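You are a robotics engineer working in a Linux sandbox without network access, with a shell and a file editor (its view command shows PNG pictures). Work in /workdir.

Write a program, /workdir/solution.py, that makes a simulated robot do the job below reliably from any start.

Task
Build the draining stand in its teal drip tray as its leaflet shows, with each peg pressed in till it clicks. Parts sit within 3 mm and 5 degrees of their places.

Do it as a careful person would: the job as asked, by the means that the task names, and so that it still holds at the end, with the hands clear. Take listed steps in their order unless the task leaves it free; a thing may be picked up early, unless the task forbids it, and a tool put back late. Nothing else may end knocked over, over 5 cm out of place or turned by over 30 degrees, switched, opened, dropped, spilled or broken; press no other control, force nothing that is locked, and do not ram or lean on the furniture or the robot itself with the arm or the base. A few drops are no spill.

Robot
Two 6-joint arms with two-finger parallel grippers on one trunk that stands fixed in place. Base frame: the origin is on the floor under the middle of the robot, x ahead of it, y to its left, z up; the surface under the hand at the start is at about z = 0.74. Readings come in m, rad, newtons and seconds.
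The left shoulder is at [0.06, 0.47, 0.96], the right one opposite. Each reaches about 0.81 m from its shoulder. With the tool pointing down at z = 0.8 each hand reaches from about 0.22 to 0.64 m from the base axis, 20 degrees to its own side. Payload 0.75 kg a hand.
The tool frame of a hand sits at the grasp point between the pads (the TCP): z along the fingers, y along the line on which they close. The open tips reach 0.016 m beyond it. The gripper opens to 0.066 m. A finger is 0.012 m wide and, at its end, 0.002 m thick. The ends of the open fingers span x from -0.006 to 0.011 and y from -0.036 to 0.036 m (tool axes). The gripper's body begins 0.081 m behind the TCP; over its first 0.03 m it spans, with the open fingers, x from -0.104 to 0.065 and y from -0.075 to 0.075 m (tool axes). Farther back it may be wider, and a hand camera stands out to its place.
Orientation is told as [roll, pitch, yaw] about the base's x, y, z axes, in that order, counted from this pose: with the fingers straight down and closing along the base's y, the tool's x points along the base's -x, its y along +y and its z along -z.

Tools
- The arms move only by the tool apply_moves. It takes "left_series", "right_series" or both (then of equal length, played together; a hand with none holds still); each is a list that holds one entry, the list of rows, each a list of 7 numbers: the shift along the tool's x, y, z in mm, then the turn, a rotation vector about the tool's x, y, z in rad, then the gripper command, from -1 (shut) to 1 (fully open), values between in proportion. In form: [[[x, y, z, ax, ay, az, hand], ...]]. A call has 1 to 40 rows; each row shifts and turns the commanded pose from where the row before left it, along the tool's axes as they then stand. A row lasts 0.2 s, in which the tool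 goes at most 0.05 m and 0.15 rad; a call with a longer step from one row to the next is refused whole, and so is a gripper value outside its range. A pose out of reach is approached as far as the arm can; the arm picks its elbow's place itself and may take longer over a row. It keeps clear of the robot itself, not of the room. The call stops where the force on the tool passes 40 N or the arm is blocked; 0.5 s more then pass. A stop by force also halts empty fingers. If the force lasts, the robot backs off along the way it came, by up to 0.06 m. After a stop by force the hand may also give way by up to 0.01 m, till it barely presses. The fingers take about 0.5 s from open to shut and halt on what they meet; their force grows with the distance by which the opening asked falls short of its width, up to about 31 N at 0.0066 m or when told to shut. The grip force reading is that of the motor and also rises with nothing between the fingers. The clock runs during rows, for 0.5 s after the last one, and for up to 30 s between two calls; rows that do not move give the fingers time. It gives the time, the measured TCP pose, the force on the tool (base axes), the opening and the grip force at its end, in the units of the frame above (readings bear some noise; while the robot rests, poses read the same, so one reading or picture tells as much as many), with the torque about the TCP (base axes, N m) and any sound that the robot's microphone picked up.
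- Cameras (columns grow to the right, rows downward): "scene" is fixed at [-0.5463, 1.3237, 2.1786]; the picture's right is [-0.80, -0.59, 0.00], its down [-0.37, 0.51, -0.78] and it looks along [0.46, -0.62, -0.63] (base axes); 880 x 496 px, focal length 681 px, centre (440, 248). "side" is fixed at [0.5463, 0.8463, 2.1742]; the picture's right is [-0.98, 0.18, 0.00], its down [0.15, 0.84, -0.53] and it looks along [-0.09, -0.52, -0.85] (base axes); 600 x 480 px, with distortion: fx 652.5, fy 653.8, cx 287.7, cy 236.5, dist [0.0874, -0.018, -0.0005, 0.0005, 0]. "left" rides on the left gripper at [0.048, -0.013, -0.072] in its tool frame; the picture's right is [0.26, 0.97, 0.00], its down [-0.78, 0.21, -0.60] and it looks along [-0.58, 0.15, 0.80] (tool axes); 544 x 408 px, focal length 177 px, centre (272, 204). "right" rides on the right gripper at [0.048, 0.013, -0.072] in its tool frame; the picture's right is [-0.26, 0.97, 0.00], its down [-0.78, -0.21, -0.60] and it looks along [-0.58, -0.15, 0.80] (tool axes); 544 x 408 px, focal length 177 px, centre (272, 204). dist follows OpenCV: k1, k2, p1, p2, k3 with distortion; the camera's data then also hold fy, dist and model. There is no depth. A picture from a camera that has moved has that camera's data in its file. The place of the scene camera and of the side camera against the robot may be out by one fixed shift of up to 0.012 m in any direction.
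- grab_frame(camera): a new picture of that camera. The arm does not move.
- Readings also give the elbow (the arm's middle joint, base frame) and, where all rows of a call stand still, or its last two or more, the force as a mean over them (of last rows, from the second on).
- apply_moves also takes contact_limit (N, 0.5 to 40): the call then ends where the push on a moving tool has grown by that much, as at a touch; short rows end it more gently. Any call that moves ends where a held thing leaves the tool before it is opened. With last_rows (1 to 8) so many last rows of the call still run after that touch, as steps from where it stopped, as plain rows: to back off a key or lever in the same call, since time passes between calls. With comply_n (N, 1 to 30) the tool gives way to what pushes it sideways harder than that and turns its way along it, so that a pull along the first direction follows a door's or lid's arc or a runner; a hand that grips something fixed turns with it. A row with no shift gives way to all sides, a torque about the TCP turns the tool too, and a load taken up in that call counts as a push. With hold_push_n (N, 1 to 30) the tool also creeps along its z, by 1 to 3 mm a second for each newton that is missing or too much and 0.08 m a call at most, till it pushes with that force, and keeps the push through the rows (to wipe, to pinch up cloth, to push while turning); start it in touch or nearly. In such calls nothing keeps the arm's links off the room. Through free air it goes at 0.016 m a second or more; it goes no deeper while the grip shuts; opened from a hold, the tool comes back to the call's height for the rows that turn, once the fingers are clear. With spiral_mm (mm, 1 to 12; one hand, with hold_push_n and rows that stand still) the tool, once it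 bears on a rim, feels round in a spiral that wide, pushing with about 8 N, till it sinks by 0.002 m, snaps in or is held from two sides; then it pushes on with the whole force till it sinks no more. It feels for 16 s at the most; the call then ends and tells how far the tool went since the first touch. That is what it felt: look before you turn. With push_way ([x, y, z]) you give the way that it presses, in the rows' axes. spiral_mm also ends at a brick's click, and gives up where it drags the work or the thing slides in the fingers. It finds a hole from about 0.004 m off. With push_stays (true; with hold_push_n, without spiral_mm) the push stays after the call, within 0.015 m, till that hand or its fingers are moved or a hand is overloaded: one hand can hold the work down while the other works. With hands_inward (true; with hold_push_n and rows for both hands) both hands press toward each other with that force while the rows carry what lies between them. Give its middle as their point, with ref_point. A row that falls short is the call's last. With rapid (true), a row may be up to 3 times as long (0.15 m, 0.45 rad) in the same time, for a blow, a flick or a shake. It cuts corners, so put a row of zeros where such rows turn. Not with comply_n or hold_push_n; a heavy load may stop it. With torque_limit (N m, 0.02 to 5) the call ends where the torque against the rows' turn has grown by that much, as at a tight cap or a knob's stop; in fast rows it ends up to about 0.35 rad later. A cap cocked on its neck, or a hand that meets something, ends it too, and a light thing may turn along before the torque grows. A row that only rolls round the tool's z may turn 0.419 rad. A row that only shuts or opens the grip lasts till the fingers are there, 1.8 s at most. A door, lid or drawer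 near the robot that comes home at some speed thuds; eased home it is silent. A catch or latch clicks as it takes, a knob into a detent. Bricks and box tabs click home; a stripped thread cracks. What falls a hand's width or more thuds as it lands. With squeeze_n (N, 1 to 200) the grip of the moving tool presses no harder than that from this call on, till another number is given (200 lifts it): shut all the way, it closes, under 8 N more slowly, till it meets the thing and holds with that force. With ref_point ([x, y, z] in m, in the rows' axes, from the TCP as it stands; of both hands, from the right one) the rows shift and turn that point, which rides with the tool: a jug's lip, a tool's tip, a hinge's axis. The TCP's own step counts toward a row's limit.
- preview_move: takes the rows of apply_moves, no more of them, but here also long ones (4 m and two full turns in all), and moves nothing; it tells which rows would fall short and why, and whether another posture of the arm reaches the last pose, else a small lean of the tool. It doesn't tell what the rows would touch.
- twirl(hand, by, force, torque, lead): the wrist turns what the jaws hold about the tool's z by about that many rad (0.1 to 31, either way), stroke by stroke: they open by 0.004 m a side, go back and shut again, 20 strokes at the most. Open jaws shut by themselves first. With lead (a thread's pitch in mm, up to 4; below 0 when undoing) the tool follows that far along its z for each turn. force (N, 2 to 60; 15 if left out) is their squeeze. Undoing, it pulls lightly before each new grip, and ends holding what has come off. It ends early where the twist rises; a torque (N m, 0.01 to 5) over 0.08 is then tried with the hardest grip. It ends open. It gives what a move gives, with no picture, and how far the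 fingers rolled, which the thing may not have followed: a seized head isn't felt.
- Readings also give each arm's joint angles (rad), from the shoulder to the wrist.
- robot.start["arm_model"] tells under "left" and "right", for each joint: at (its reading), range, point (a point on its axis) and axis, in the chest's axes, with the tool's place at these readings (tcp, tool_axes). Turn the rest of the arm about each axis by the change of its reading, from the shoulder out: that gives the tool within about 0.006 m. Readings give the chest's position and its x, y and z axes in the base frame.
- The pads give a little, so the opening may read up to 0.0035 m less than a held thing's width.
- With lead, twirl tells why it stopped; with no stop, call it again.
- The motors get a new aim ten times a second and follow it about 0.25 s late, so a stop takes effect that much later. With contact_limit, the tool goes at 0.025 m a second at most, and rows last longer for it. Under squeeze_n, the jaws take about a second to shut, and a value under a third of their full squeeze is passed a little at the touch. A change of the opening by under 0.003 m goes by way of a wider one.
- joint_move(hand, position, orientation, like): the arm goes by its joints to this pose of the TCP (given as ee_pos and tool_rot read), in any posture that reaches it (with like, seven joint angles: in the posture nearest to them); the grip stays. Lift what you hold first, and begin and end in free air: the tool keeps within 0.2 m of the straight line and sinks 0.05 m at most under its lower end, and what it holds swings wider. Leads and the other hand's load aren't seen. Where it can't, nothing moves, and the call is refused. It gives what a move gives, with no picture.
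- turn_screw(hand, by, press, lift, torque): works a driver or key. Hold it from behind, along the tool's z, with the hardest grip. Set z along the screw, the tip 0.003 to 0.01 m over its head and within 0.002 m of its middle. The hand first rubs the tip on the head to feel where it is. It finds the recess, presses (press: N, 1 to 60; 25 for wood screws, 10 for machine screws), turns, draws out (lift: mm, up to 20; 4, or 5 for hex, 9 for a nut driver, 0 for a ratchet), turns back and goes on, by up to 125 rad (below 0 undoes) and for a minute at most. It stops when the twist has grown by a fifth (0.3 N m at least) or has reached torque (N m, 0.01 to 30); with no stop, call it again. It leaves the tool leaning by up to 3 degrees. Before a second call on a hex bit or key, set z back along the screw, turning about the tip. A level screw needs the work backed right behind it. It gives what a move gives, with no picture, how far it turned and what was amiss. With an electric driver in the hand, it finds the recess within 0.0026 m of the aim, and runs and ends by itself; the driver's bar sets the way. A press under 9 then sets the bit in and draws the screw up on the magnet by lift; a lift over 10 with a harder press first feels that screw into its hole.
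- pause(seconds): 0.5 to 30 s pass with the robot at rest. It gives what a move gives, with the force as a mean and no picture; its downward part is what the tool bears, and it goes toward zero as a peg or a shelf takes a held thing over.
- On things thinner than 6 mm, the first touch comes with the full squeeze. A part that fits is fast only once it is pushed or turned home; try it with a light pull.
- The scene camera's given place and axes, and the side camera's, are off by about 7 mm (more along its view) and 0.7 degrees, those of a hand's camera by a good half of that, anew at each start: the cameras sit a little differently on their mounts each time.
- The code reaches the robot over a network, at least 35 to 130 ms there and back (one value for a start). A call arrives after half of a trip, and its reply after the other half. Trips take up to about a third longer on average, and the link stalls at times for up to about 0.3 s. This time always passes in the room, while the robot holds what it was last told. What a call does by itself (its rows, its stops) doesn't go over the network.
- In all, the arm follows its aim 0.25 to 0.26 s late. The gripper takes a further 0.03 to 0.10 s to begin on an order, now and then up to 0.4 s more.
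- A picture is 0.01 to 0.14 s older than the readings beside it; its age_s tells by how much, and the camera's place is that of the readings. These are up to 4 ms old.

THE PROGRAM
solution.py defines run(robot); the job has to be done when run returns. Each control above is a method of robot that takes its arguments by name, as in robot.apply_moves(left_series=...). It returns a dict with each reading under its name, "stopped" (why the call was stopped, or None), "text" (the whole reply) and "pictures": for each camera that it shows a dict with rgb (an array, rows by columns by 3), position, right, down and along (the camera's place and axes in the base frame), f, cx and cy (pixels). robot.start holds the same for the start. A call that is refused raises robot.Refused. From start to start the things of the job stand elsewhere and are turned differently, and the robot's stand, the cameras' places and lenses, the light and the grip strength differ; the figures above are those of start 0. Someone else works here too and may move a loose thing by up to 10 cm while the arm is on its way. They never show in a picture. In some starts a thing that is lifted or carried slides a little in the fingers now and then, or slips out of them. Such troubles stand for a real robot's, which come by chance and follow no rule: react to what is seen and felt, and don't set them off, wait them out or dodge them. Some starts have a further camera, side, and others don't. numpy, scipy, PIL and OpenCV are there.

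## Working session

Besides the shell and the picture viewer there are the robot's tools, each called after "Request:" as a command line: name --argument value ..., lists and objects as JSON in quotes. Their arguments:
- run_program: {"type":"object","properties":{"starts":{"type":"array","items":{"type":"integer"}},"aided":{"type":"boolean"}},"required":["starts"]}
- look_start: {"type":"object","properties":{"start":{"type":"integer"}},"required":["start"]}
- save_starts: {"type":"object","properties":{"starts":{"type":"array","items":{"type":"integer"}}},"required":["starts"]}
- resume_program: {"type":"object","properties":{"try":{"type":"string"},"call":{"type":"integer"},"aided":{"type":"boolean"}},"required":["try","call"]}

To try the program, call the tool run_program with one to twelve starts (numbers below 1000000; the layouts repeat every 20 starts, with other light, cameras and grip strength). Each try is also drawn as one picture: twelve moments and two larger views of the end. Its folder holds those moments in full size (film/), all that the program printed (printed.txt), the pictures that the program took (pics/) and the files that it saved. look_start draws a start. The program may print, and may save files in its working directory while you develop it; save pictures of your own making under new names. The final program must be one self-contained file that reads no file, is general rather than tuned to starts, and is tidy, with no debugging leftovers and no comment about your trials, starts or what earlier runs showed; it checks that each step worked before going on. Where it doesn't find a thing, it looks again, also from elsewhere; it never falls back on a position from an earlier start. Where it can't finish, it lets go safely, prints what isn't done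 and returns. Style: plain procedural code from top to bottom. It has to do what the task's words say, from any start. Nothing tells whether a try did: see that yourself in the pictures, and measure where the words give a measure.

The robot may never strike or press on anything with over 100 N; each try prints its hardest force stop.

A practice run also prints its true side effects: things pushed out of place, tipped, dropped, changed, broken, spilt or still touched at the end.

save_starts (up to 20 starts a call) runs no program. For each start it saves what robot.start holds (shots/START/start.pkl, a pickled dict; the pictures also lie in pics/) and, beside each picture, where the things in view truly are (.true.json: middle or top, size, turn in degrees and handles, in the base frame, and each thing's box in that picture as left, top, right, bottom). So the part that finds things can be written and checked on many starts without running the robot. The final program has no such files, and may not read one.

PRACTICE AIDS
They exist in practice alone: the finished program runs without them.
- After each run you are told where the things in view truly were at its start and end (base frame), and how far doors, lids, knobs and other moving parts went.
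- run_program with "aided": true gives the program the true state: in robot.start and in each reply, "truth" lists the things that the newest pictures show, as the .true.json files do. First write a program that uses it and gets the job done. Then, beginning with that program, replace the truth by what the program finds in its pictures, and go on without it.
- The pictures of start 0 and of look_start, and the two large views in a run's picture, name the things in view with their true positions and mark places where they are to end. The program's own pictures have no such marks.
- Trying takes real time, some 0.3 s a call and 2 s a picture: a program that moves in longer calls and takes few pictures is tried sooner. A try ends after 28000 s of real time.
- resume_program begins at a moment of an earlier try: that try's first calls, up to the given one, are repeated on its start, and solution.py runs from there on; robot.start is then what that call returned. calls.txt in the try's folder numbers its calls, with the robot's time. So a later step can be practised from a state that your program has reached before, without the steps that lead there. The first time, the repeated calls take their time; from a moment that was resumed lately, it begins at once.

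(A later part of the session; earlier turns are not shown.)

```bash
cd /workdir && cat src/p7_grips.py src/p8_handling.py
```

```text
# ---------------------------------------------------------------- choosing grips

PAD = np.array([0.0025, 0, 0.008])
SPARE = 0.012
GRIP = np.dtype([('pose', float, (4, 4)), ('width', float), ('cost', float)])


def tip_reach(lean):
    """How far the fingertips reach below the middle of the pads when the hand leans."""
    return 0.008 * np.cos(lean) + 0.0065 * abs(np.sin(lean))


def bar_grips(length, height, notches, holes, **_):
    offsets = np.arange(-0.08, 0.081, 0.02) if holes else (-0.081, -0.031, 0.031, 0.081)
    for face in range(4):
        half, width = (WIDTH / 2, height) if face % 2 else (height / 2, WIDTH)
        tips = 0.020 if holes and face % 2 == 0 else 0.016
        for offset in offsets:
            for lean in np.radians(np.arange(-40, 41, 10)):
                at_pads = pose((offset, 0, half - tips + tip_reach(lean)), spin(1, lean) @ DOWN)
                yield pose(turn=spin(0, face * np.pi / 2)) @ at_pads, width, (offset / 0.09) ** 2 + (lean / 0.9) ** 2


def peg_grips(length):
    for depth in np.arange(0.012, length - TENON - 0.008, 0.012):
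        for lean in np.radians([0, -10, -20, -30, -45, -60, -90, 10, 60, 90]):
            aside = np.sign(lean) * (tip_reach(np.pi / 2 - abs(lean)) - 0.0045) * (abs(lean) > 0.7)
            at_pads = pose((aside, 0, length - depth), spin(1, lean) @ DOWN)
            yield at_pads, 2 * PEG_RADIUS, ((depth - 0.030) / 0.04) ** 2 + ((lean + 0.25) / 0.8) ** 2 + 0.5 * (lean > 0)


def all_grips(kind):
    """The ways to hold a part: the tool's pose in the part's axes, the width gripped and a cost."""
    grips = np.array(list(bar_grips(**BARS[kind]) if kind in BARS else peg_grips(PEGS[kind])), GRIP)
    grips['pose'] = grips['pose'] @ pose(-PAD)
    gaps = box_gaps(dict(kind=kind, pose=np.eye(4)), carry(grips['pose'], PALM[:, :3])) - PALM[:, 3]
    return grips[gaps.min(1) > 0.006]


def fingertip(turn):
    """The point of the shut fingers that is lowest when the tool is turned so."""
    return pose((0.0025 - 0.0055 * np.clip(turn[2, 0] / 0.14, -1, 1), 0, 0.016))


def peg_presses(length):
    for lean in np.radians([0, -10, -20, -30, -45, 10, 20, 30]):
        turn = spin(1, lean) @ DOWN
        yield pose((0, 0, length), turn) @ inverse(fingertip(turn)), 0.0, (lean / 0.5) ** 2


GRIPS = {kind: all_grips(kind) for kind in (*BARS, *PEGS)}
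PRESSES = {kind: np.array(list(peg_presses(length)), GRIP) for kind, length in PEGS.items()}


def like_turns(kind, count=24):
    """The turns that leave a part looking the same."""
    return pose(turn=spin(2, np.linspace(0, 2 * np.pi, count if kind in PEGS else 2, endpoint=False)))


def rate_rest(arm, thing, grips, others):
    """For each grip on a thing at rest, the cost and the tool's pose, in the best of the like turns."""
    tools = thing['pose'] @ like_turns(thing['kind'])[:, None] @ grips['pose']
    q = joints_for(arm, tools)
    ease = np.minimum(room(q), room(joints_for(arm, shifted(tools, RISE * UP))) + 0.03)
    gaps = np.zeros(ease.shape)
    for width in set(grips['width']):
        test = (ease > 0.02) & (grips['width'] == width) & (tools[..., 2, 2] < -0.4)
        if test.any():
            gaps[test] = np.min([room_gaps(shifted(tools[test], rise * UP), hand_balls(width + SPARE), others)
                                 for rise in (0, RISE / 3, RISE)], 0)
    costs = grips['cost'] + np.exp(-np.abs(ease) / 0.1) + 0.1 * q[..., 3] ** 2 + 2 * np.exp(-np.abs(gaps) / 0.003)
    costs += np.exp((0.6 - q[..., 2]) / 0.25) + WORLD['chance'].uniform(0, 0.5 * WORLD['setbacks'], costs.shape)
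    costs[gaps < 0.0005] = np.inf
    best = costs.argmin(0), np.arange(len(grips))
    return costs[best], tools[best]


def meeting_poses(kind):
    """Poses of a part in the free air between the two shoulders."""
    chance = np.random.default_rng(0)
    middles = chance.uniform((0.30, -0.08, 0.92), (0.44, 0.08, 1.0), (4000, 3))
    turns = Rotation.from_quat(chance.normal(size=(4000, 4))).as_matrix()
    poses = pose(middles, turns) @ pose(-np.mean(SHAPES[kind]['bounds'], 0))
    poses = poses[np.abs(turns[:, 2, 0]) < (0.4 if kind in BARS else 1)][:1200]
    return poses[room_gaps(poses, load_balls(kind, np.eye(4)), WORLD['things']) >= AMPLE]


def rate_handover(giver, kind, given, taken):
    """For each pair of grips, the cost of a handover, the part's pose for it and the taker's grip on it."""
    meetings = meeting_poses(kind)
    taken = (like_turns(kind, 4)[:, None] @ taken['pose']).reshape(-1, 4, 4), len(taken)
    eases = []
    for arm, grips in ((giver, given['pose']), (partner(giver), taken[0])):
        tools = meetings @ grips[:, None]
        q = joints_for(arm, tools)
        ease = np.minimum(np.minimum(room(q), 0.35), 0.5 * (-0.3 - tools[..., 2, 2])) - 0.04 * q[..., 3] ** 2
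        eases.append(ease.astype(np.float32))
    balls = hand_balls(0.034, FINGER_BALLS)
    centres = carry(taken[0], balls[:, :3])
    costs, where = [], []
    for grip, ease in zip(given['pose'], eases[0]):
        both = np.minimum(ease, eases[1])
        gaps = ball_gaps(centres, balls[:, 3], carry(grip, balls[:, :3]), balls[:, 3])
        cost = 1 + np.exp(-np.abs(both.max(1)) / 0.1) + 2 * np.exp(-np.abs(gaps) / 0.015)
        costs.append(np.where((both.max(1) > 0.05) & (gaps > 0.008), cost, np.inf))
        where.append(both.argmax(1))
    costs, where = np.array(costs), np.array(where)
    best = costs.reshape(len(given), -1, taken[1]).argmin(1) * taken[1] + np.arange(taken[1])
    return np.take_along_axis(costs, best, 1), meetings[np.take_along_axis(where, best, 1)], taken[0][best]


def cheapest(costs, count):
    order = np.argsort(costs)[:count]
    return order[np.isfinite(costs[order])]


def rate_onward(arm, part, grips, target, handovers):
    """For each grip, the least cost of bringing the part to the target, and the handover to begin with, if any."""
    costs = rate_rest(arm, dict(part, pose=target), grips, things_but(part))[0]
    firsts = [None] * len(grips)
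    if handovers and len(grips):
        next_grips = GRIPS[part['kind']]
        onward = rate_onward(partner(arm), part, next_grips, target, handovers - 1)[0]
        best = cheapest(onward, 40)
        if len(best):
            ways, meetings, taken = rate_handover(arm, part['kind'], grips, next_grips[best])
            ways += onward[best]
            for i, j in enumerate(ways.argmin(1)):
                if ways[i, j] < costs[i]:
                    costs[i], firsts[i] = ways[i, j], (meetings[i, j], taken[i, j], next_grips['width'][best[j]])
    return costs, firsts


def plan_pick(parts):
    """The cheapest pick, as part, arm, the tool's pose and the width gripped."""
    for handovers in range(3):
        plans = [(np.inf,)]
        for part in parts:
            grips = GRIPS[part['kind']]
            for arm in ARMS.values():
                costs, tools = rate_rest(arm, part, grips, things_but(part))
                best = cheapest(costs, 40)
                for target in targets_for(part).values() if len(best) else ():
                    total = costs[best] + rate_onward(arm, part, grips[best], target, handovers)[0]
                    i = best[total.argmin()]
                    plans.append((total.min(), part, arm, tools[i], grips['width'][i]))
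        cost, *plan = min(plans, key=lambda plan: plan[0])
        if cost < (2.5, np.inf, np.inf)[handovers]:
            note('PLAN', plan[0]['kind'], plan[0].get('number'), plan[1]['hand'], 'cost', cost, 'handovers', handovers)
            return plan
    raise Trouble('no hand can bring a %s to its place' % parts[0]['kind'])


# ---------------------------------------------------------------- watching parts

IN_HAND = (0.002, 0.0007, 0.002, 0.004, 0.03, 0.006)
SLIDES = np.array([(x, 0, z, 0, turn, 0) for x in np.arange(-3, 4) for z in np.arange(-3, 4) for turn in np.arange(-4, 5)])
ON_TABLE = (0.006, 0.006, 0.002, 0.004, 0.004, 0.03)
IN_PLACE = (0.001, 0.001, 0.0005, 0.002, 0.002, 0.006)


def see_stand(views):
    """Measures anew where the tray stands, together with the bars in it."""
    found = fit(WORLD['tray'], views, ON_TABLE, (6, 4, 2, 2), WORLD['things'], seated_bars())
    note('stand', found['met'], found['marks'], difference(WORLD['tray']['pose'], found['pose']) * 1000)
    if found['met'] < 0.45 or found['marks'] < 12:
        WORLD['tray']['doubted'] = True
        raise Trouble('the tray is not where it was')
    set_tray(found['pose'])
    return found['pose']


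def see_slot(slot, view):
    """Where this picture shows a slot to be, going by the tray and by the bars that the slot rests on."""
    tray = see_stand([view])
    target, shifts = tray @ SLOTS[slot]['seat'], []
    for below in SLOTS[slot]['on']:
        bar = placed()[below]
        found = fit(dict(bar, pose=tray @ bar['seat']), [view], IN_PLACE, (3, 2, 2), things_but(bar))
        contact = carry(target, (POCKETS[below] if bar['kind'] == 'bearer' else 0, 0, 0))
        shifts.append(carry(found['pose'] @ inverse(nearest_like(bar, tray @ SLOTS[below]['seat'])), contact) - contact)
    if shifts:
        note('supports', *np.array(shifts) * 1000)
        skew = (shifts[-1] - shifts[0]) @ target[:3, 1] / (POCKETS[1] - POCKETS[0])
        target = shifted(target @ pose(turn=spin(2, skew)), np.mean(shifts, 0))
    return target


def fit_resting(part, views):
    about_middle = spread_about(pose(carry(inverse(part['pose']), middle(part))),
                                spread_of(part, (0.005, 0.005, 0.002, 0.008, 0.012, 0.02)))
    found = fit(part, views, STANDING if part.get('sunk') else about_middle, (6, 4, 2, 2), WORLD['things'])
    note('part', found['met'], found['marks'], difference(part['pose'], found['pose']) * 1000)
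    return found


def see_part(part, view, may_be_hidden=False):
    """Measures anew where a part is. One that is not seen is lost, unless a hand holds it."""
    found, holders = fit_resting(part, [view]), [arm for arm in ARMS.values() if arm['load'] is part]
    if found['met'] > 0.5 and found['marks'] >= 8:
        part['pose'] = found['pose']
        for arm in holders:
            arm['hold'] = inverse(tool_pose(arm)) @ part['pose']
    elif not (may_be_hidden and found['marks'] < 20):
        if not holders:
            lose(part)
        raise Trouble('the %s is not where it was' % part['kind'])


def see_load(arm, view):
    """Measures how the held part sits in the fingers, where it may have slid or swung."""
    load, tool = arm['load'], tool_pose(arm, view['q'])
    pads, fits = tool @ pose(PAD), []
    for far, enough in ((0, 0.85), (1, 0.6), (2, 0.55), (3, 0.5), (4, 0.4)):
        for step in SLIDES[np.abs(SLIDES).sum(1) == far] * (0.004, 0, 0.004, 0, 0.07, 0):
            guess = dict(load, pose=moved(pads, step) @ pose(-PAD) @ arm['hold'])
            found = fit(guess, [view], spread_about(inverse(guess['pose']) @ pads, IN_HAND), (4, 2, 2), things_but(load))
            fits.append((found['met'] * min(1, found['marks'] / 15) - 0.03 * far, found))
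        rating, found = max(fits, key=lambda each: each[0])
        if rating > enough:
            note('load', far, found['met'], found['marks'], difference(arm['hold'], inverse(tool) @ found['pose']) * 1000)
            arm['hold'], load['pose'] = inverse(tool) @ found['pose'], found['pose']
            return
    raise Trouble('the %s is not seen in the hand' % load['kind'])


# ---------------------------------------------------------------- picking and handing over

def squared(part, hold):
    """The hold once the pads have drawn the part to their middle and lie flat on it."""
    if part['kind'] in PEGS:
        across = unit(np.cross(hold[:3, 2], np.cross((0, 1, 0), hold[:3, 2])))
    else:
        across = max(hold[:3, :3].T, key=lambda axis: abs(axis[1]))
    hold = pose(PAD, rotation(np.cross(across, (0, np.sign(across[1]), 0)))) @ pose(-PAD) @ hold
    return shifted(hold, (0, -hold[1, 3], 0))


def close_on(arm, part, width):
    set_grip(arm, 0)
    note('closed', arm['opening'] * 1000, 'of', width * 1000)
    if not width - 0.005 < arm['opening'] < width + 0.003:
        set_grip(arm, width + SPARE)
        raise Trouble('the fingers missed the ' + part['kind'])
    arm.update(load=part, hold=squared(part, inverse(tool_pose(arm)) @ part['pose']), width=width)
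    WORLD['click'] = False


def let_go(arm):
    arm['load'] = None
    set_grip(arm, arm['width'] + 0.008)


def close_in(arm, part, grip, way):
    """Brings the open fingers round a part in stages, and looks at it before and after each."""
    see_part(part, look(arm))
    for distance in (0.026, 0):
        glide(arm, shifted(part['pose'] @ grip, distance * way))
        see_part(part, look(arm), may_be_hidden=True)
    note('miss', difference(part['pose'] @ grip, tool_pose(arm)) * 1000)


def pick(part, arm, tool, width):
    park(partner(arm))
    set_grip(arm, width + SPARE)
    travel(arm, joints_for(arm, shifted(tool, RISE * UP)))
    close_in(arm, part, inverse(part['pose']) @ tool, UP)
    close_on(arm, part, width)
    part.setdefault('home', part['pose'])
    part['sunk'] = False
    glide(arm, shifted(tool_pose(arm), RISE * UP))
    see_load(arm, look(arm))


def hand_over(giver, meeting, grip, width):
    taker, part = partner(giver), giver['load']
    set_grip(taker, width + SPARE)
    travel(giver, joints_for(giver, meeting @ inverse(giver['hold'])))
    see_load(giver, look(giver))
    back = -(part['pose'] @ grip)[:3, 2]
    travel(taker, joints_for(taker, shifted(part['pose'] @ grip, RISE * back)))
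    close_in(taker, part, grip, back)
    close_on(taker, part, width)
    let_go(giver)
    glide(giver, moved(tool_pose(giver), (0, 0, -RISE, 0, 0, 0)))
    park(giver)
    see_load(taker, look(taker))


def bring(arm, targets):
    """Carries the held part to a place over the handiest of the targets, by way of the other hand if need be.
    Tells which arm then holds it, and the target's key."""
    part = arm['load']
    for handovers in (1, 2, 1, 0):
        grip = np.array([(inverse(arm['hold']), arm['width'], 0)], GRIP)
        ways = {key: rate_onward(arm, part, grip, target, handovers) for key, target in targets.items()}
        key = min(ways, key=lambda key: ways[key][0][0])
        (cost,), (first,) = ways[key]
        note('BRING', key, arm['hand'], 'cost', cost, 'handover' if first else 'direct')
        if first:
            hand_over(arm, *first)
            arm = partner(arm)
        elif np.isfinite(cost):
            tool = rate_rest(arm, dict(part, pose=targets[key]), grip, things_but(part))[1][0]
            travel(arm, joints_for(arm, shifted(tool, RISE * UP)))
            return arm, key
    raise Trouble('the %s cannot be brought to its place' % part['kind'])


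# ---------------------------------------------------------------- setting parts in

def align(arm, slot):
    """Looks at the held part and at its slot, and tells the pose that the part has to reach."""
    view = look(arm)
    see_load(arm, view)
    return nearest_like(arm['load'], see_slot(slot, view))


def insert(arm, slot):
    """Lowers the held part into its slot, anew if it lands on an edge. Tells how high it then stands."""
    part = arm['load']
    is_peg = part['kind'] in PEGS
    target, height = align(arm, slot), ENTRY[part['kind']]
    for swing in (0.002, 0.002, 0.003, 0.003, 0.004):
        glide(arm, shifted(target, (height + 0.008) * UP) @ inverse(arm['hold']))
        lower(arm, align(arm, slot), arm['hold'], (swing, swing, 0 if is_peg else 6 * swing))
        if is_peg:
            push(arm, arm['q'], arm['hold'][:3, 3], -7 * UP)
        target = align(arm, slot)
        height = (part['pose'] - target)[2, 3]
        note('HEIGHT', difference(target, part['pose']) * 1000, 'F', bearing(arm), 'click', WORLD['click'])
        if height < (0.0085 if is_peg else 0.0025) or is_peg and WORLD['click']:
            return height
        ease_off(arm)
    raise Trouble('the %s does not go into its place' % part['kind'])


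def release(arm, slot):
    ease_off(arm)
    settle(arm['load'], slot)
    let_go(arm)
    glide(arm, shifted(tool_pose(arm), RISE * UP))


def place_bar(arm, slot):
    bar = arm['load']
    insert(arm, slot)
    bar['unchecked'] = True
    release(arm, slot)
    check_bar(bar, [look(arm)])


def check_bar(bar, views):
    """Keeps a bar that was set down as placed only if the pictures show it seated."""
    target = see_stand(views) @ SLOTS[bar['slot']]['seat']
    slot, bar['unchecked'] = bar.pop('slot'), False
    found = fit_resting(bar, views)
    note('SEATED', slot, misfit(found, target) * 1000, difference(nearest_like(found, target), found['pose']) * 1000)
    if found['met'] < 0.5:
        lose(bar)
        raise Trouble('the %s is not seen in its place' % bar['kind'])
    bar['pose'] = found['pose']
    if misfit(bar, target) > 0.0045:
        raise Trouble('the %s is not seated' % bar['kind'])
    bar['pose'] = nearest_like(bar, flat_pose(*bar['pose'][:2, 3], slot_pose(slot)[2, 3], heading(bar['pose'])))
    settle(bar, slot)


def press(arm, point, forces):
    """Pushes a point of the tool down harder and harder, and keeps it from swerving, till a click is heard."""
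    posture, start, total = arm['q'].copy(), carry(tool_pose(arm), point), np.zeros(3)
    for force in forces:
        off = carry(tool_pose(arm), point) - start
        note('  press', force, off * 1000, 'F', bearing(arm), WORLD['click'])
        if WORLD['click'] or size(off[:2]) > 0.005 or off[2] < -0.009:
            break
        total += off * (1, 1, 0)
        push(arm, posture, point, -force * (UP + off * (1, 1, 0) / 0.075) - 150 * total)
    ease_off(arm)


def place_peg(arm, slot):
    """Sets the held peg into a hole and presses it. One that drops to the bottom without a click is drawn out again."""
    peg = arm['load']
    height = insert(arm, slot)
    press(arm, arm['hold'][:3, 3], (10, 13, 16))
    note('PEG', peg['number'], 'slot', slot, 'height', height * 1000, 'click', WORLD['click'])
    if WORLD['click'] or height > 0.002:
        peg['clicked'] = WORLD['click']
        release(arm, slot)
    else:
        peg['tried'].append(slot)
        glide(arm, shifted(tool_pose(arm), RISE * UP))
        see_load(arm, look(arm))


def press_home(peg):
    """Presses on the head of a peg that stands in a hole, with the fingertips."""
    ways = []
    for arm in ARMS.values():
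        costs, tools = rate_rest(arm, peg, PRESSES[peg['kind']], things_but(peg))
        costs += 0.3 * np.abs(joints_for(arm, tools) - arm['q']).sum(1)
        ways.append((costs.min(), arm, tools[costs.argmin()]))
    cost, arm, tool = min(ways, key=lambda way: way[0])
    if not np.isfinite(cost):
        raise Trouble('no hand can press on the ' + peg['kind'])
    park(partner(arm))
    set_grip(arm, 0.03)
    travel(arm, joints_for(arm, shifted(tool, 0.02 * UP)))
    view, slot, tip = look(arm), peg['slot'], fingertip(tool)
    head = pose(carry(see_slot(slot, view), (0, 0, PEGS[peg['kind']])), tool[:3, :3])
    see_part(peg, view)
    head[:2, 3] = carry(peg['pose'], (0, 0, PEGS[peg['kind']]))[:2]
    set_grip(arm, 0.003)
    glide(arm, shifted(head, 0.010 * UP) @ inverse(tip))
    WORLD['click'] = False
    height = lower(arm, head, tip, (0, 0, 0))
    press(arm, tip[:3, 3], range(8, 31 if height > 0.002 else 21, 3))
    note('PRESSED', peg['number'], 'slot', slot, 'height', height * 1000, 'click', WORLD['click'])
    if WORLD['click']:
        peg['clicked'] = True
        settle(peg, slot)
    else:
        peg['tried'].append(peg.pop('slot'))
    glide(arm, shifted(tool_pose(arm), 0.03 * UP))
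```

```bash
cd /workdir && cat src/p9_job.py rec.py resume.py dev.py sh.py t35.py
```

```text
# ---------------------------------------------------------------- finding things, and finding them again

def look_over(points, count):
    """Pictures of the points, taken by the nearer arms from above all that may stand on the table."""
    views = []
    for arm in ARMS.values():
        near = points[size(points - arm['shoulder']) < size(points - partner(arm)['shoulder']) + 0.1]
        if len(near) > 0.3 * len(points):
            park(partner(arm))
            views += survey(arm, near, max(3, round(count * len(near) / len(points))), 0.925)
    return views


def around(thing, reach):
    x, y, _ = middle(thing)
    return table_points((max(x - reach, 0.22), min(x + reach, 0.72)), (max(y - reach, -0.52), min(y + reach, 0.6)))


def find_tray_again():
    tray = WORLD['tray']
    views = look_over(around(tray, 0.2), 5)
    fits = []
    for guess in filter(None, (dict(tray), spot_tray(views))):
        set_tray(nearest_like(tray, guess['pose']))
        fits.append(fit(tray, views, (0.015, 0.015, 0.001, 0.002, 0.002, 0.08), (12, 8, 4, 2, 2), WORLD['things'], seated_bars()))
    set_tray(max(fits, key=lambda found: found['met'])['pose'])
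    see_stand(views)
    tray['doubted'] = False


def locate(views):
    """Finds in the pictures what is lost: pegs that stand in the holder or in a hole, and parts that lie about."""
    def wanted():
        return [part['kind'] for part in WORLD['lost']]

    def take(found):
        for each in found:
            alike = [part for part in WORLD['lost'] if part['kind'] == each['kind']]
            part = min(alike, key=lambda part: size(middle(part) - middle(each)) if 'pose' in part else 9)
            part.update(pose=each['pose'], sunk=each.get('sunk', False))
            WORLD['lost'] = [other for other in WORLD['lost'] if other is not part]
            WORLD['things'].append(part)
            note('FOUND', part['kind'], middle(part) * 1000, 'met', each['met'], 'up', part['pose'][2, :3] * 10)
            if part['sunk'] and hole_under(part) is not None:
                settle(part, hole_under(part))

    if any(kind in PEGS for kind in wanted()):
        holes = [slot_pose(slot) for kind in set(wanted()) & set(PEGS) for slot in free_slots(kind)
                 if SLOTS[slot]['on'][0] in placed()]
        take(find_standing_pegs(views, wanted(), WORLD['things'], holes))
    if wanted():
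        take(find_lying(views, wanted(), WORLD['things']))


def number_pegs():
    """Numbers the pegs row by row toward the long ones, and notes where their holder stands."""
    pegs = [thing for thing in WORLD['things'] if thing['kind'] in PEGS]
    feet = np.array([peg['pose'][:2, 3] for peg in pegs])
    centre = feet.mean(0)
    along = np.linalg.svd(feet - centre)[2][0]
    along *= np.sign(sum((foot - centre) @ along for foot, peg in zip(feet, pegs) if peg['kind'] == 'long peg'))
    order = np.argsort((feet - centre) @ (along + 0.4 * along[::-1] * (1, -1)))
    for number, i in enumerate(order):
        pegs[i]['number'] = number
    WORLD['things'].append(dict(kind='holder', pose=flat_pose(*centre, TABLE, np.arctan2(along[1], along[0]))))


def find_lost():
    """Looks for what is lost round where it was last and, if that has failed, all over the table."""
    part = WORLD['lost'][0]
    near = 'pose' in part and WORLD['setbacks'] % 3 != 2
    points = around(part, 0.2) if near else table_points((0.22, 0.72), (-0.52, 0.6))
    views = look_over(points, 7 if near else 16)
    if near and size(middle(part) - middle(WORLD['tray'])) < 0.2:
        see_stand(views)
    locate(views)
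    if any(other is part for other in WORLD['lost']):
        raise Trouble('the %s is not found' % part['kind'])


def get_ready():
    """Finds the tray, measures the arms on it and looks over the table."""
    robot, platform = WORLD['robot'], dict(kind='platform', pose=pose((0, 0, TABLE)))
    unseen = [dict(kind='unseen back', pose=pose((0.62, 0, TABLE), spin(1, 0.3))), dict(kind='unseen side', pose=platform['pose'])]
    WORLD['things'] = [platform, *unseen]
    tray = spot_tray([make_view(robot.grab_frame(camera=name)['pictures'][name]) for name in robot.start['pictures']])
    tray = tray or spot_tray(look_over(table_points((0.22, 0.72), (-0.4, 0.4)), 6))
    if tray is None:
        raise Trouble('the tray is not found')
    unseen[0]['pose'][0, 3] = corners(tray)[:, 0].max() + 0.04
    WORLD['things'].append(tray)
    views = calibrate(tray)
    if tray['pose'][:3, 1] @ (tray['pose'][:3, 3] - ARMS['right']['shoulder']) < 0:
        tray['pose'] = tray['pose'] @ pose(turn=spin(2, np.pi))
    views += survey(ARMS['right'], table_points((0.24, 0.68), (-0.48, -0.05)), 6, 0.9)
    park(ARMS['right'])
    views += survey(ARMS['left'], table_points((0.22, 0.70), (-0.1, 0.58)), 10)
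    WORLD.update(tray=tray, things=[platform, tray, find_leaflet(views) or unseen[0]],
                 lost=[dict(kind=slot['kind'], tried=[]) for slot in SLOTS])
    locate(views)


# ---------------------------------------------------------------- the job

def next_step():
    """Does whatever is due next, going by what is known of the table."""
    if 'tray' not in WORLD:
        return get_ready()
    kind = SLOTS[unfinished()[0]]['kind']
    loaded = [arm for arm in ARMS.values() if arm['load']]
    unchecked = [part for part in placed().values() if part.get('unchecked')]
    unpressed = [part for slot, part in placed().items() if slot in unfinished()]
    if WORLD['tray'].get('doubted'):
        find_tray_again()
    elif loaded:
        if WORLD['setbacks']:
            see_load(loaded[0], look(loaded[0]))
        arm, slot = bring(loaded[0], targets_for(loaded[0]['load']))
        (place_peg if SLOTS[slot]['kind'] in PEGS else place_bar)(arm, slot)
    elif WORLD['lost']:
        find_lost()
    elif not any(thing['kind'] == 'holder' for thing in WORLD['things']):
        number_pegs()
    elif unchecked:
        check_bar(unchecked[0], look_over(around(unchecked[0], 0.1), 3))
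    elif unpressed:
        press_home(unpressed[0])
    else:
        parts = [thing for thing in WORLD['things'] if thing['kind'] == kind and 'slot' not in thing]
        if kind in PEGS:
            parts = [sorted(parts, key=lambda peg: peg['number'])[WORLD['setbacks'] // 3 % len(parts)]]
        pick(*plan_pick(parts))


def recover():
    """Brings both hands to a safe state after a step has failed. A peg that may stick in a hole is left there."""
    feel_loads()
    for arm in ARMS.values():
        if arm['load'] and arm['load']['kind'] in PEGS and hole_under(arm['load']) is not None:
            arm['load']['clicked'] = WORLD['click']
            release(arm, hole_under(arm['load']))
        elif not arm['load'] and arm['opening'] > 0.005:
            set_grip(arm, (arm['grip'] + 1) * WIDEST / 2)
    for arm in sorted(ARMS.values(), key=lambda arm: arm['load'] is not None):
        back_off(arm)


def put_down(arm):
    """Sets the held part down where it was first picked up or, failing that, straight below."""
    part = arm['load']
    attempt(lambda: bring(arm, {'home': part['home']}))
    for arm in ARMS.values():
        if arm['load']:
            tools = shifted(tool_pose(arm), np.arange(0, 0.3, 0.005)[:, None] * -UP)
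            clear = np.cumprod(clearance(arm, joints_for(arm, tools)) > 0.005)
            glide(arm, tools[max(clear.sum() - 1, 0)])
            lower(arm, shifted(part['pose'], -0.06 * UP), arm['hold'], (0, 0, 0))
            let_go(arm)
            back_off(arm)


def attempt(step):
    """Tells whether a step went through; if not, prints why."""
    try:
        step()
        return True
    except (Trouble, WORLD['robot'].Refused) as trouble:
        print('Setback:', trouble)
        return False


def inspect():
    """Looks at the stand from a few places and prints what is not seen in its place."""
    views = look_over(around(WORLD['tray'], 0.12), 4)
    tray = see_stand(views)
    for slot, part in placed().items():
        found = fit_resting(part, views)
        note('FINAL', slot, misfit(found, tray @ SLOTS[slot]['seat']) * 1000)
        if found['met'] < 0.4 or misfit(found, tray @ SLOTS[slot]['seat']) > 0.005:
            print('A %s is not seen in its place.' % part['kind'])


def run(robot):
    WORLD.clear()
    WORLD.update(robot=robot, chance=np.random.default_rng(1), things=[], lost=[], click=False, setbacks=0)
    ARMS.update({hand: new_arm(robot.start, hand) for hand in HANDS})
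    work()


def work():
    for _ in range(120):
        left = len(unfinished())
        if left == 0 or WORLD['setbacks'] > 10:
            break
        if not attempt(next_step):
            WORLD['setbacks'] += 1
            attempt(recover) or attempt(recover)
        elif len(unfinished()) < left:
            WORLD['setbacks'] = 0
    for arm in ARMS.values():
        if arm['load']:
            attempt(lambda: put_down(arm))
    if unfinished():
        print('Not done:', ', '.join(SLOTS[slot]['kind'] for slot in unfinished()))
    elif attempt(inspect):
        print('The stand is built, and every peg has clicked.')
    for arm in ARMS.values():
        attempt(lambda: park(arm))


# ---- development only
import pickle, time, traceback, base64, sys, zlib
np.set_printoptions(linewidth=220, suppress=True, precision=1)
LOG, NOTES = [], []
def note(*a):
    NOTES.append(' '.join(['[%d]' % (len(LOG) - 1)] + [str(np.round(x, 2) if isinstance(x, (float, np.floating)) else x) for x in a]))
_print = print
def print(*a):
    note('PRINT', *a); _print('[%d]' % (len(LOG) - 1), *[str(x)[:160] if 'Traceback' not in str(x) else str(x)[-500:] for x in a], flush=True)
def blob():
    return zlib.compress(pickle.dumps((ARMS, {k: v for k, v in WORLD.items() if k not in ('robot', 'views')})), 1)
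def slim(o):
    return dict(o, pictures={k: dict(p, rgb=None) for k, p in o.get('pictures', {}).items()})
class Rec:
    def __init__(s, robot):
        s.r = robot; LOG.append(('start', {}, robot.start)); s.start = robot.start; s.Refused = robot.Refused
    def __getattr__(s, n):
        f = getattr(s.r, n)
        def g(**k):
            b = blob()
            o = f(**k)
            LOG.append((n, dict(k, blob=b), slim(o)))
            if n == 'apply_moves':
                x = [l for l in o['text'].split('\n') if not l.startswith(('left_', 'right_', 'chest', 'time_s')) and 'joints allow' not in l and 'truth' not in l[:8]]
                if x: (note if x == ['heard: snap'] else print)('REPLY', x)
            return o
        return g
def restore(robot):
    arms, world = pickle.loads(zlib.decompress(base64.b64decode(STATE)))
    ARMS.update(arms); WORLD.update(world, robot=robot)
    for a in ARMS.values(): take_reading(a, robot.start)
_run = run
def run(robot):
    t0, w0 = time.process_time(), time.time()
    try: _run(Rec(robot))
    except Exception: print(traceback.format_exc())
    finally:
        LOG.append(('end', dict(blob=blob()), {}))
        pickle.dump(LOG, open('log.pkl', 'wb'))
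        open('notes.txt', 'w').write('\n'.join(NOTES) + '\n')
        print('cpu %.0f wall %.0f calls %d pictures %d' % (time.process_time() - t0, time.time() - w0, len(LOG), sum(l[0] == 'grab_frame' for l in LOG)))


def run(robot):
    restore(robot)
    work()
# offline helpers
import pickle,glob,sys,time
import numpy as np,cv2
np.set_printoptions(linewidth=200,suppress=True,precision=2)
for _f in sorted(glob.glob('/workdir/src/p*.py')): exec(compile(open(_f).read(),_f,'exec'))
import zlib
class Lazy(dict):
    def __getitem__(s,k): return cv2.imread(dict.__getitem__(s,'file'))[...,::-1].copy() if k=='rgb' else dict.__getitem__(s,k)
def load(run):
    L=pickle.load(open(f'/workdir/runs/{run}/log.pkl','rb'))
    fs=sorted((f for f in glob.glob(f'/workdir/runs/{run}/pics/*.png') if not f.split('/')[-1].startswith('000')),key=lambda f:int(f.split('/')[-1].split('_')[0]))
    G=[l for l in L if l[0]=='grab_frame']
    if G and G[0][2]['pictures'][G[0][1]['camera']]['rgb'] is None:
        for l,f in zip(G,fs[len(fs)-len(G):]): c=l[1]['camera'];l[2]['pictures'][c]=Lazy(l[2]['pictures'][c],file=f)
    return L
def draw(view,things,others=(),sc=2,rot=True,reach=3,crop=None):
    im=np.clip(view['image']*200,0,255).astype(np.uint8)[...,::-1].copy()
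    im[(view['free']<=0),2]+=40
    im=cv2.resize(im,None,fx=sc,fy=sc,interpolation=cv2.INTER_CUBIC)
    for t in things:
        P,S=edge_marks(t,view,[o for o in others if o is not t])
        if not len(P): continue
        px,n=edge_pixels(t,view,P)
        f,sh=find_edges(view,S,px,n,reach)
        for p,a,b in zip(px,f,sh):
            c=(0,255,0) if abs(a)<0.9 and b>0.012 else (0,0,255)
            cv2.circle(im,tuple(int(x) for x in np.round(((p+0.5)*sc-0.5)*16)),int(16*max(0.6,sc*0.35)),c,-1,cv2.LINE_AA,4)
    if crop: im=im[int(crop[1]*sc):int(crop[3]*sc),int(crop[0]*sc):int(crop[2]*sc)]
    return im[::-1,::-1].copy() if rot else im
def sheet(ims,cols,out='v/a.png',labels=None):
    h=max(i.shape[0] for i in ims);w=max(i.shape[1] for i in ims);M=np.zeros((-(-len(ims)//cols)*h,cols*w,3),np.uint8)
    for k,i in enumerate(ims):
        i=i.copy()
        if labels: cv2.putText(i,str(labels[k]),(3,14),0,0.5,(0,255,255),1)
        M[(k//cols)*h:(k//cols)*h+i.shape[0],(k%cols)*w:(k%cols)*w+i.shape[1]]=i
    cv2.imwrite('/workdir/'+out,M)
def views_of(L):
    for h in HANDS: ARMS[h]=new_arm(L[0][2],h)
    V=[]
    for i,(n,k,r) in enumerate(L):
        if n=='grab_frame':
            c=k['camera'];V.append(make_view(r['pictures'][c],ARMS.get(c)));V[-1]['call']=i;V[-1]['tag']=k.get('tag')
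        elif 'left_ee_pos' in r:
            for h in HANDS: take_reading(ARMS[h],r)
    return V
import json
def replay(L,first=0,last=None):
    """views of a recorded run, placed with the last errors of the run"""
    for h in HANDS: ARMS[h]=new_arm(L[0][2],h);ARMS[h]['errors']=[l for l in L if l[0]=='apply_moves'][-1][1]['state'][h]['errors']
    V=[]
    for i,(n,k,r) in enumerate(L[:last]):
        if n=='grab_frame':
            if i<first: continue
            c=k['camera'];V.append(make_view(r['pictures'][c],ARMS.get(c)));V[-1].update(call=i,tag=k.get('tag'),state=k['state'])
        elif 'left_ee_pos' in r:
            for h in HANDS: take_reading(ARMS[h],r)
    return V
def truth(s):
    th={}
    for f in glob.glob(f'/workdir/shots/{s%20}/pics/*.true.json'):
        for t in json.load(open(f))['things']: th[(t['name'],tuple(t['centre']))]=t
    return list(th.values())
SURVEYS=['008_start0','008_start1','008_start2']+['010_start%d'%s for s in (24,29,31,32,33,34,35)]
def note(*a): print(*a)

def state_at(L,i):
    b=L[i][1]['blob'];arms,world=pickle.loads(zlib.decompress(b) if b[0]==0x78 else b);ARMS.update(arms);WORLD.update(world)
def view_at(L,i):
    state_at(L,i);c=L[i][1]['camera'];return make_view(L[i][2]['pictures'][c],ARMS.get(c))
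def shown(L,i,sc=2,crop=None,after=True):
    v=view_at(L,i)
    if after: state_at(L,i+1)
    th=WORLD['things']
    return draw(v,[t for t in th if t['kind'] in ('tray',*BARS,*PEGS)],th,sc,crop=crop)
from dev import *
# sh.py RUN cols scale calls... [:x0,y0,x1,y1]
L=load(sys.argv[1]);crop=None;cs=[]
for a in sys.argv[4:]:
    if a[0]==':': crop=list(map(int,a[1:].split(',')))
    else: cs.append(int(a))
sheet([shown(L,c,float(sys.argv[3]),crop) for c in cs],int(sys.argv[2]),labels=cs)
from dev import *
# t35.py RUN a b : model against truth at each picture with a load
L=load(sys.argv[1]);a,b=int(sys.argv[2]),int(sys.argv[3])
N={}
for l in open(f'runs/{sys.argv[1]}/notes.txt'):
    if l[0]=='[': N.setdefault(int(l[1:l.index(']')]),[]).append(l[l.index(']')+2:].strip())
for i in range(a,min(b,len(L)-1)):
    n,k,r=L[i]
    if n!='grab_frame' or 'truth' not in r: continue
    state_at(L,i+1);arm=ARMS.get(k['camera'])
    if not arm or not arm['load']: continue
    ld=arm['load'];T=[t for t in r['truth'] if ld['kind'] in t['name']]
    if not T: continue
    t=min(T,key=lambda t:size(t['centre']-middle(ld)))
    tr=[t for t in r['truth'] if 'tray' in t['name']]
    g=(middle(WORLD['tray'])-tr[0]['centre'])*1000*(1,1,0) if tr else 0
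    home=0.7705+PEGS[ld['kind']]/2 if ld['kind'] in PEGS else 0
    ln=[x for x in N.get(i,[]) if x.startswith('load')];hn=[x for x in N.get(i,[]) if x.startswith('HEIGHT')];sn=[x for x in N.get(i,[]) if x.startswith('stand')]
    print(i,arm['hand'][0],ld['kind'][:5],'lean %3.0f'%np.degrees(np.arcsin(arm['hold'][0,2])),'err',np.round((middle(ld)-t['centre'])*1000-g,1),'tilt %.0f/%d'%(np.degrees(np.arccos(ld['pose'][2,2])),t['tilt']),'trueH %.1f'%((t['centre'][2]-home)*1000),'|',ln[0][5:16] if ln else '','|',sn[0].split('[')[1].split()[2] if sn else '',hn[0][7:24] if hn else '')
```

```bash
cd /workdir && python3 t35.py 041_start0 264 900 2>&1 | cut -c1-170
```

```text
275 r long  lean -21 err [-1.8 -1.2 -1.3] tilt 1/0 trueH 29.0 | 0 0.93 52 [ |  
278 r long  lean -21 err [ 0.6  0.5 -1.9] tilt 0/1 trueH 53.0 | 0 1.0 49 [  | 0.7 
280 r long  lean -22 err [ 0.6  0.3 -2.3] tilt 2/0 trueH 22.0 | 0 0.94 47 [ | 0.5 
291 r long  lean -22 err [ 0.8 -0.1 -1.4] tilt 1/0 trueH 0.0 | 0 0.93 43 [ | 0.5 [ 1.2 -0.9 -2.6  
297 r long  lean -23 err [-0.5 -0.9 -2.5] tilt 2/2 trueH 52.0 | 0 0.94 49 [ |  
299 r long  lean -22 err [ 2.7  0.8 -2.1] tilt 2/4 trueH 54.0 | 0 0.98 51 [ | 0.5 
301 r long  lean -21 err [ 2.1  0.8 -2.1] tilt 0/1 trueH 23.0 | 0 1.0 46 [  | 0.9 
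311 r long  lean -21 err [ 2.4  0.8 -2.3] tilt 1/3 trueH 5.0 | 0 0.94 49 [ | 0.4 [ -0.3  -0.7   1.
327 r long  lean -20 err [-1.1 -2.6 -0.4] tilt 1/1 trueH 29.0 | 0 0.91 50 [ |  
329 r long  lean -20 err [ 1.   0.2 -0.7] tilt 0/1 trueH 52.0 | 0 0.96 46 [ | 0.8 
331 r long  lean -21 err [ 0.6  0.3 -1.4] tilt 2/1 trueH 22.0 | 0 0.91 47 [ | 0.9 
339 r long  lean -19 err [ 0.7  0.5 -1.3] tilt 1/3 trueH 6.0 | 1 0.92 50 [ | 1. [ -0.4  -0.1   3.
367 r short lean -19 err [-3.4  0.5  0.6] tilt 1/0 trueH 29.0 | 0 0.92 33 [ |  
369 r short lean -18 err [-2.  -0.3  0.3] tilt 1/1 trueH 51.0 | 1 0.89 29 [ | 0.9 
371 r short lean -18 err [-2.4 -0.1  0.7] tilt 0/2 trueH 21.0 | 0 0.99 28 [ | 1. 
379 r short lean -17 err [-2.1  0.1  0.5] tilt 0/1 trueH 6.0 | 0 1.0 30 [  | 0.5 [-0.3  1.5  5.3 -
396 r short lean -21 err [-2.  -0.3 -1.1] tilt 1/0 trueH 29.0 | 1 0.84 31 [ |  
400 r short lean -21 err [-3.1 -0.5  0.9] tilt 0/1 trueH 49.0 | 1 0.94 28 [ | 0.7 
402 r short lean -21 err [-1.8 -0.3 -0. ] tilt 0/1 trueH 22.0 | 0 0.9 29 [  | 0.4 
408 r short lean -21 err [-2.9  0.  -1.5] tilt 1/5 trueH 12.0 | 0 0.97 29 [ | 0.5 [-0.6  3.4  9.1 1
411 r short lean -20 err [-1.7 -0.1 -1.4] tilt 1/6 trueH 17.0 | 0 0.95 29 [ | 0.5 
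417 r short lean -15 err [-1.   0.  -2.7] tilt 5/12 trueH 11.0 | 1 0.75 28 [ | 0.4 [  2.    1.3   7.
459 r short lean -46 err [0.1 0.4 0.8] tilt 87/87 trueH 24.0 | 0 0.85 39 [ |  
460 r short lean -46 err [0.1 0.5 0.8] tilt 87/87 trueH 24.0 | 0 0.85 39 [ |  
463 r short lean -46 err [ 0.5 -0.2  0.2] tilt 0/1 trueH 50.0 | 0 0.93 32 [ | 0.3 
465 r short lean -46 err [0.7 0.  0.2] tilt 1/0 trueH 21.0 | 0 0.97 32 [ | 1.5 
474 r short lean -46 err [ 0.5 -0.9  0.7] tilt 2/1 trueH 0.0 | 0 1.0 21 [  | 0.7 [ 0.8  1.2 -1.3 2
489 r short lean -20 err [-2.5  0.1  0.3] tilt 0/0 trueH 31.0 | 0 0.95 29 [ |  
492 r short lean -19 err [-0.7 -0.2 -0.2] tilt 0/1 trueH 51.0 | 0 0.87 23 [ | 1.3 
494 r short lean -19 err [ 0.1  2.4 -0.7] tilt 0/1 trueH 24.0 | 1 1.0 20 [  | 1.2 
501 r short lean -20 err [-0.6 -0.6 -0.8] tilt 3/1 trueH 12.0 | 0 1.0 16 [- | 1. [-2.3  3.5  9.3 3
504 r short lean -20 err [ 0.1  0.4 -1. ] tilt 1/2 trueH 24.0 | 0 0.89 19 [ | 1. 
512 r short lean -18 err [ 0.   1.5 -1.2] tilt 1/3 trueH 6.0 | 0 0.94 16 [ | 0.9 [ -0.   -0.9   2.
651 r short lean -30 err [-3.1 -1.1 -0.6] tilt 1/0 trueH 30.0 | 1 0.85 31 [ |  
652 r short lean -30 err [-3.1 -1.1 -0.6] tilt 1/0 trueH 30.0 | 0 0.91 31 [ |  
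655 r short lean -30 err [ 0.9  1.5 -0.2] tilt 1/0 trueH 49.0 | 0 0.96 29 [ | 1.4 
657 r short lean -31 err [ 0.5  1.5 -0.8] tilt 0/0 trueH 21.0 | 0 0.89 24 [ | 1. 
664 r short lean -29 err [ 0.5  2.3 -1.9] tilt 1/5 trueH 6.0 | 0 0.86 28 [ | 0.8 [-0.3 -1.4  2.4 -
716 r short lean  -2 err [-0.2 -5.3  6. ] tilt 8/7 trueH 54.0 | 2 0.71 24 [ |  
717 r short lean  -2 err [-0.4 -5.5  6.1] tilt 7/7 trueH 54.0 | 1 0.73 23 [ |  
720 r short lean  -1 err [-1.6 -5.7  6.5] tilt 1/0 trueH 46.0 | 1 0.68 31 [ | 0.9 
722 r short lean   1 err [-0.7 -4.2  6.4] tilt 3/0 trueH 26.0 | 1 0.61 31 [ | 0.6 
726 r short lean   1 err [-1.2 -3.5  5.8] tilt 3/1 trueH 26.0 | 1 0.65 26 [ | 0.4 [-5.6  0.5 30.1  
740 r short lean -20 err [-2.5 -0.7 -0.1] tilt 0/1 trueH 29.0 | 0 0.93 29 [ |  
743 r short lean -21 err [-0.3 -1.6 -3.9] tilt 1/1 trueH 51.0 | 1 0.82 32 [ | 0.5 
745 r short lean -22 err [ 0.1 -1.5 -3.9] tilt 1/1 trueH 24.0 | 0 0.9 26 [  | 0.4 
752 r short lean -24 err [ 0.2 -2.  -3.7] tilt 3/3 trueH 12.0 | 0 0.88 26 [ | 0.6 [-0.6  1.8  6.6 3
787 l short lean -21 err [ 0.4 -1.8 -4. ] tilt 1/1 trueH 51.0 | 1 0.87 26 [ |  
789 l short lean -22 err [-0.7  0.6 -0.9] tilt 1/1 trueH 56.0 | 1 0.84 31 [ | 0.7 
791 l short lean -19 err [-0.4 -0.4 -0.4] tilt 3/2 trueH 21.0 | 1 0.95 25 [ | 0.4 
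802 l short lean -21 err [-1.2  0.3  0.8] tilt 1/0 trueH 0.0 | 0 1.0 21 [  | 0.6 [ -0.1  -0.2  -0.
808 l short lean -19 err [-1.5 -0.5  0.6] tilt 2/2 trueH 52.0 | 1 0.79 29 [ |  
810 l short lean -20 err [-2.6  1.6  1.3] tilt 1/1 trueH 55.0 | 0 0.86 30 [ | 0.6 
812 l short lean -21 err [-2.6  0.1  0.7] tilt 0/0 trueH 16.0 | 1 0.81 31 [ | 0.2 
822 l short lean -23 err [-1.1  0.2  0.2] tilt 1/4 trueH 1.0 | 0 1.0 20 [  | 0.5 [ 0.2  0.3 -0.4 -
828 l short lean -21 err [ 0.5 -1.5 -5.6] tilt 1/0 trueH 54.0 | 1 0.88 22 [ |  
831 l short lean -21 err [-2.4 -2.5 -2.9] tilt 48/48 trueH 177.0 | 0 0.93 25 [ |  
842 r short lean  88 err [-2.6 -0.9 -2.2] tilt 46/47 trueH 177.0 | 1 0.82 39 [ |  
846 r short lean  89 err [ 0.4 -0.5  0.5] tilt 45/45 trueH 131.0 | 1 0.95 40 [ |  
857 l short lean -47 err [ 2.  -2.  -2.4] tilt 45/44 trueH 134.0 | 0 0.88 34 [ |  
860 l short lean -48 err [ 0.2 -2.5 -1.2] tilt 1/2 trueH 53.0 | 0 0.86 34 [ | 0.2 
862 l short lean -48 err [ 0.4 -3.9 -1.1] tilt 0/3 trueH 23.0 | 0 0.94 18 [ | 0.2 
871 l short lean -48 err [ 1.  -4.5 -0.3] tilt 1/0 trueH 0.0 | 1 1.0 12 [  | -0.2 [ 3.1  1.6 -0.9 1
886 r short lean  -9 err [-1.3 -0.3 -1.1] tilt 1/0 trueH 29.0 | 1 0.84 33 [ |  
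889 r short lean  -9 err [ 0.8  1.  -0.8] tilt 0/0 trueH 47.0 | 1 0.78 31 [ | 0.5 
891 r short lean -12 err [ 1.1  1.4 -3. ] tilt 3/0 trueH 24.0 | 1 0.81 31 [ | 0.5 
898 r short lean -11 err [ 1.5  1.5 -1.2] tilt 2/1 trueH 12.0 | 1 0.88 26 [ | 0.4 [ 2.1 -1.1  9.1 2
```

```bash
cd /workdir && grep -E "PLAN|BRING|HEIGHT|PEG|PRESSED|press|PRINT|REPLY|closed|miss" runs/041_start0/notes.txt | awk -F'[][]' '$2>=264 && $2<800' | cut -c1-130
```

```text
[264] PLAN long peg 8 right cost 0.32 handovers 0
[272] miss [ 0.8  0.9 -0.7 -5.3 -5.7  2.8]
[273] closed 11.7 of 13.0
[275] BRING 6 right cost 0.14 direct
[291] HEIGHT [ 1.2 -0.9 -2.6  8.   4.3  0.2] F 8.7 click False
[291]   press 10 [0. 0. 0.] F 8.7 False
[292]   press 13 [-2.4 -1.5 -0.6] F 10.67 False
[293]   press 16 [-3.1 -2.2 -0.8] F 13.75 False
[295] PEG 8 slot 6 height -2.63 click False
[297] BRING 5 right cost 0.75 direct
[311] HEIGHT [ -0.3  -0.7   1.4 -12.  -14.2   3.2] F 8.55 click False
[311]   press 10 [0. 0. 0.] F 8.55 False
[312]   press 13 [-3.  -4.4 -2.9] F 10.29 False
[313] REPLY ['heard: snap']
[313] PEG 8 slot 5 height 1.38 click True
[316] PLAN long peg 9 right cost 0.27 handovers 0
[324] miss [ 0.4 -1.6  0.6  2.3 -3.7  2.9]
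[325] closed 11.8 of 13.0
[327] BRING 6 right cost 0.15 direct
[339] HEIGHT [ -0.4  -0.1   3.  -12.2  -2.7   3.4] F 5.58 click False
[339]   press 10 [0. 0. 0.] F 5.58 False
[340]   press 13 [-3.1 -4.  -2.7] F 10.32 False
[341] PEG 9 slot 6 height 3.02 click False
[352]   press 8 [0. 0. 0.] F 4.46 False
[353]   press 11 [-2.5 -2.1 -0.9] F 8.2 False
[354] REPLY ['heard: snap']
[354]   press 14 [-3.  -2.3 -3.8] F 10.67 True
[355] PRESSED 9 slot 6 height 4.23 click True
[356] PLAN short peg 0 right cost 0.18 handovers 0
[364] miss [ 0.5  0.6 -2.   0.1  1.2 -3.8]
[365] closed 11.5 of 13.0
[367] BRING 10 right cost 0.06 direct
[379] HEIGHT [-0.3  1.5  5.3 -6.1 -3.  -3.1] F 7.26 click False
[379]   press 10 [0. 0. 0.] F 7.26 False
[380]   press 13 [-2.  -0.9 -1.1] F 8.32 False
[381]   press 16 [-2.5 -1.3 -2.3] F 10.82 False
[382] REPLY ['heard: snap']
[383] PEG 0 slot 10 height 5.27 click True
[386] PLAN short peg 1 right cost 0.37 handovers 0
[393] miss [ 0.1  0.  -1.6  0.2 -2.4  1.6]
[394] closed 11.4 of 13.0
[396] BRING 9 right cost 0.2 direct
[408] HEIGHT [-0.6  3.4  9.1 18.8 -9.9 -5.8] F 8.55 click False
[417] HEIGHT [  2.    1.3   7.1 -62.3 -63.5   2.6] F 8.14 click False
[417]   press 10 [0. 0. 0.] F 8.14 False
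[418]   press 13 [-9.5  1.2 -2.6] F 9.5 False
[419] PEG 1 slot 9 height 7.08 click False
[425] PRINT Setback: the short peg is not where it was
[447] PLAN short peg 1 right cost 1.99 handovers 0
[456] miss [ 0.3  0.1  1.  -1.8  0.6 -0.7]
[457] closed 11.3 of 13.0
[460] BRING 9 right cost 0.32 direct
[473] REPLY ['heard: snap']
[474] HEIGHT [ 0.8  1.2 -1.3 25.  25.3  8.7] F 11.64 click True
[474]   press 10 [0. 0. 0.] F 11.64 True
[475] PEG 1 slot 9 height -1.35 click True
[478] PLAN short peg 2 right cost 0.43 handovers 0
[486] miss [ 1.6 -0.1  1.8  4.7 -4.5 -4. ]
[487] closed 11.8 of 13.0
[489] BRING 8 right cost 0.31 direct
[501] HEIGHT [-2.3  3.5  9.3 35.4 29.  -5.1] F 8.4 click False
[512] HEIGHT [ -0.   -0.9   2.8 -21.7  -1.9  -6.1] F 5.84 click False
[512]   press 10 [0. 0. 0.] F 5.84 False
[513]   press 13 [ 1.5 -6.5 -2. ] F 9.77 False
[514] PEG 2 slot 8 height 2.84 click False
[528]   press 8 [0. 0. 0.] F 1.46 False
[529]   press 11 [-4.  -4.2 -9.7] F 2.42 False
[530] PRESSED 2 slot 8 height -6.49 click False
[531] PLAN short peg 2 right cost 0.5 handovers 0
[534] PRINT Setback: the short peg is not where it was
[556] PRINT Setback: the short peg is not found
[597] PRINT Setback: the short peg is not found
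[619] PRINT Setback: the short peg is not found
[641] PLAN short peg 3 right cost 0.98 handovers 0
[648] miss [-0.2  0.1 -0.2  0.4 -2.8 -4.5]
[649] closed 11.7 of 13.0
[652] BRING 7 right cost 0.68 direct
[664] HEIGHT [-0.3 -1.4  2.4 -7.3 12.4 -5.4] F 6.91 click False
[664]   press 10 [0. 0. 0.] F 6.91 False
[665]   press 13 [ 0.  -4.3 -2.2] F 11.39 False
[666]   press 16 [-0.7 -3.8 -2.5] F 13.77 False
[668] PEG 3 slot 7 height 2.41 click False
[679]   press 8 [0. 0. 0.] F 6.4 False
[680]   press 11 [-0.2 -2.1 -1.2] F 10.58 False
[681] REPLY ['heard: snap']
[681]   press 14 [-1.5 -4.2 -4.8] F 11.59 True
[682] PRESSED 3 slot 7 height 4.53 click True
[683] PLAN short peg 2 right cost 2.47 handovers 0
[688] PRINT Setback: the short peg is not where it was
[705] PLAN short peg 2 right cost 0.65 handovers 0
[713] miss [-0.7  0.8 -0.8 -7.6  0.3 -2. ]
[714] closed 10.6 of 13.0
[717] BRING 13 right cost 0.1 direct
[721] REPLY ['heard: snap']
[726] HEIGHT [-5.6  0.5 30.1  7.4 46.4 -2.7] F 14.49 click True
[726]   press 10 [0. 0. 0.] F 14.49 True
[727] PEG 2 slot 13 height 30.13 click True
[730] PLAN short peg 4 right cost 0.24 handovers 0
[737] miss [ 0.7  0.5  0.4  2.7 -3.3 -1.5]
[738] closed 11.6 of 13.0
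[740] BRING 11 right cost 0.12 direct
[752] HEIGHT [-0.6  1.8  6.6 38.9 27.3 -3.9] F 8.64 click False
[752]   press 10 [0. 0. 0.] F 8.64 False
[753]   press 13 [-0.4 -1.9 -0.3] F 11.35 False
[754]   press 16 [-1.3 -2.9 -0.7] F 13.87 False
[756] PEG 4 slot 11 height 6.64 click False
[769]   press 8 [0. 0. 0.] F 6.61 False
[770]   press 11 [-0.9 -1.6 -0.5] F 9.23 False
[771]   press 14 [-1.5 -2.1 -0.6] F 11.49 False
[772]   press 17 [-1.1 -2.6 -0.5] F 15.53 False
[773]   press 20 [-2.8 -3.4 -0.6] F 17.65 False
[775] PRESSED 4 slot 11 height 0.84 click False
[776] PLAN short peg 4 left cost 0.25 handovers 0
[784] miss [ 0.5  0.1 -1.8 -1.5  1.8  0.9]
[785] closed 11.7 of 13.0
[787] BRING 11 left cost 0.08 direct
```

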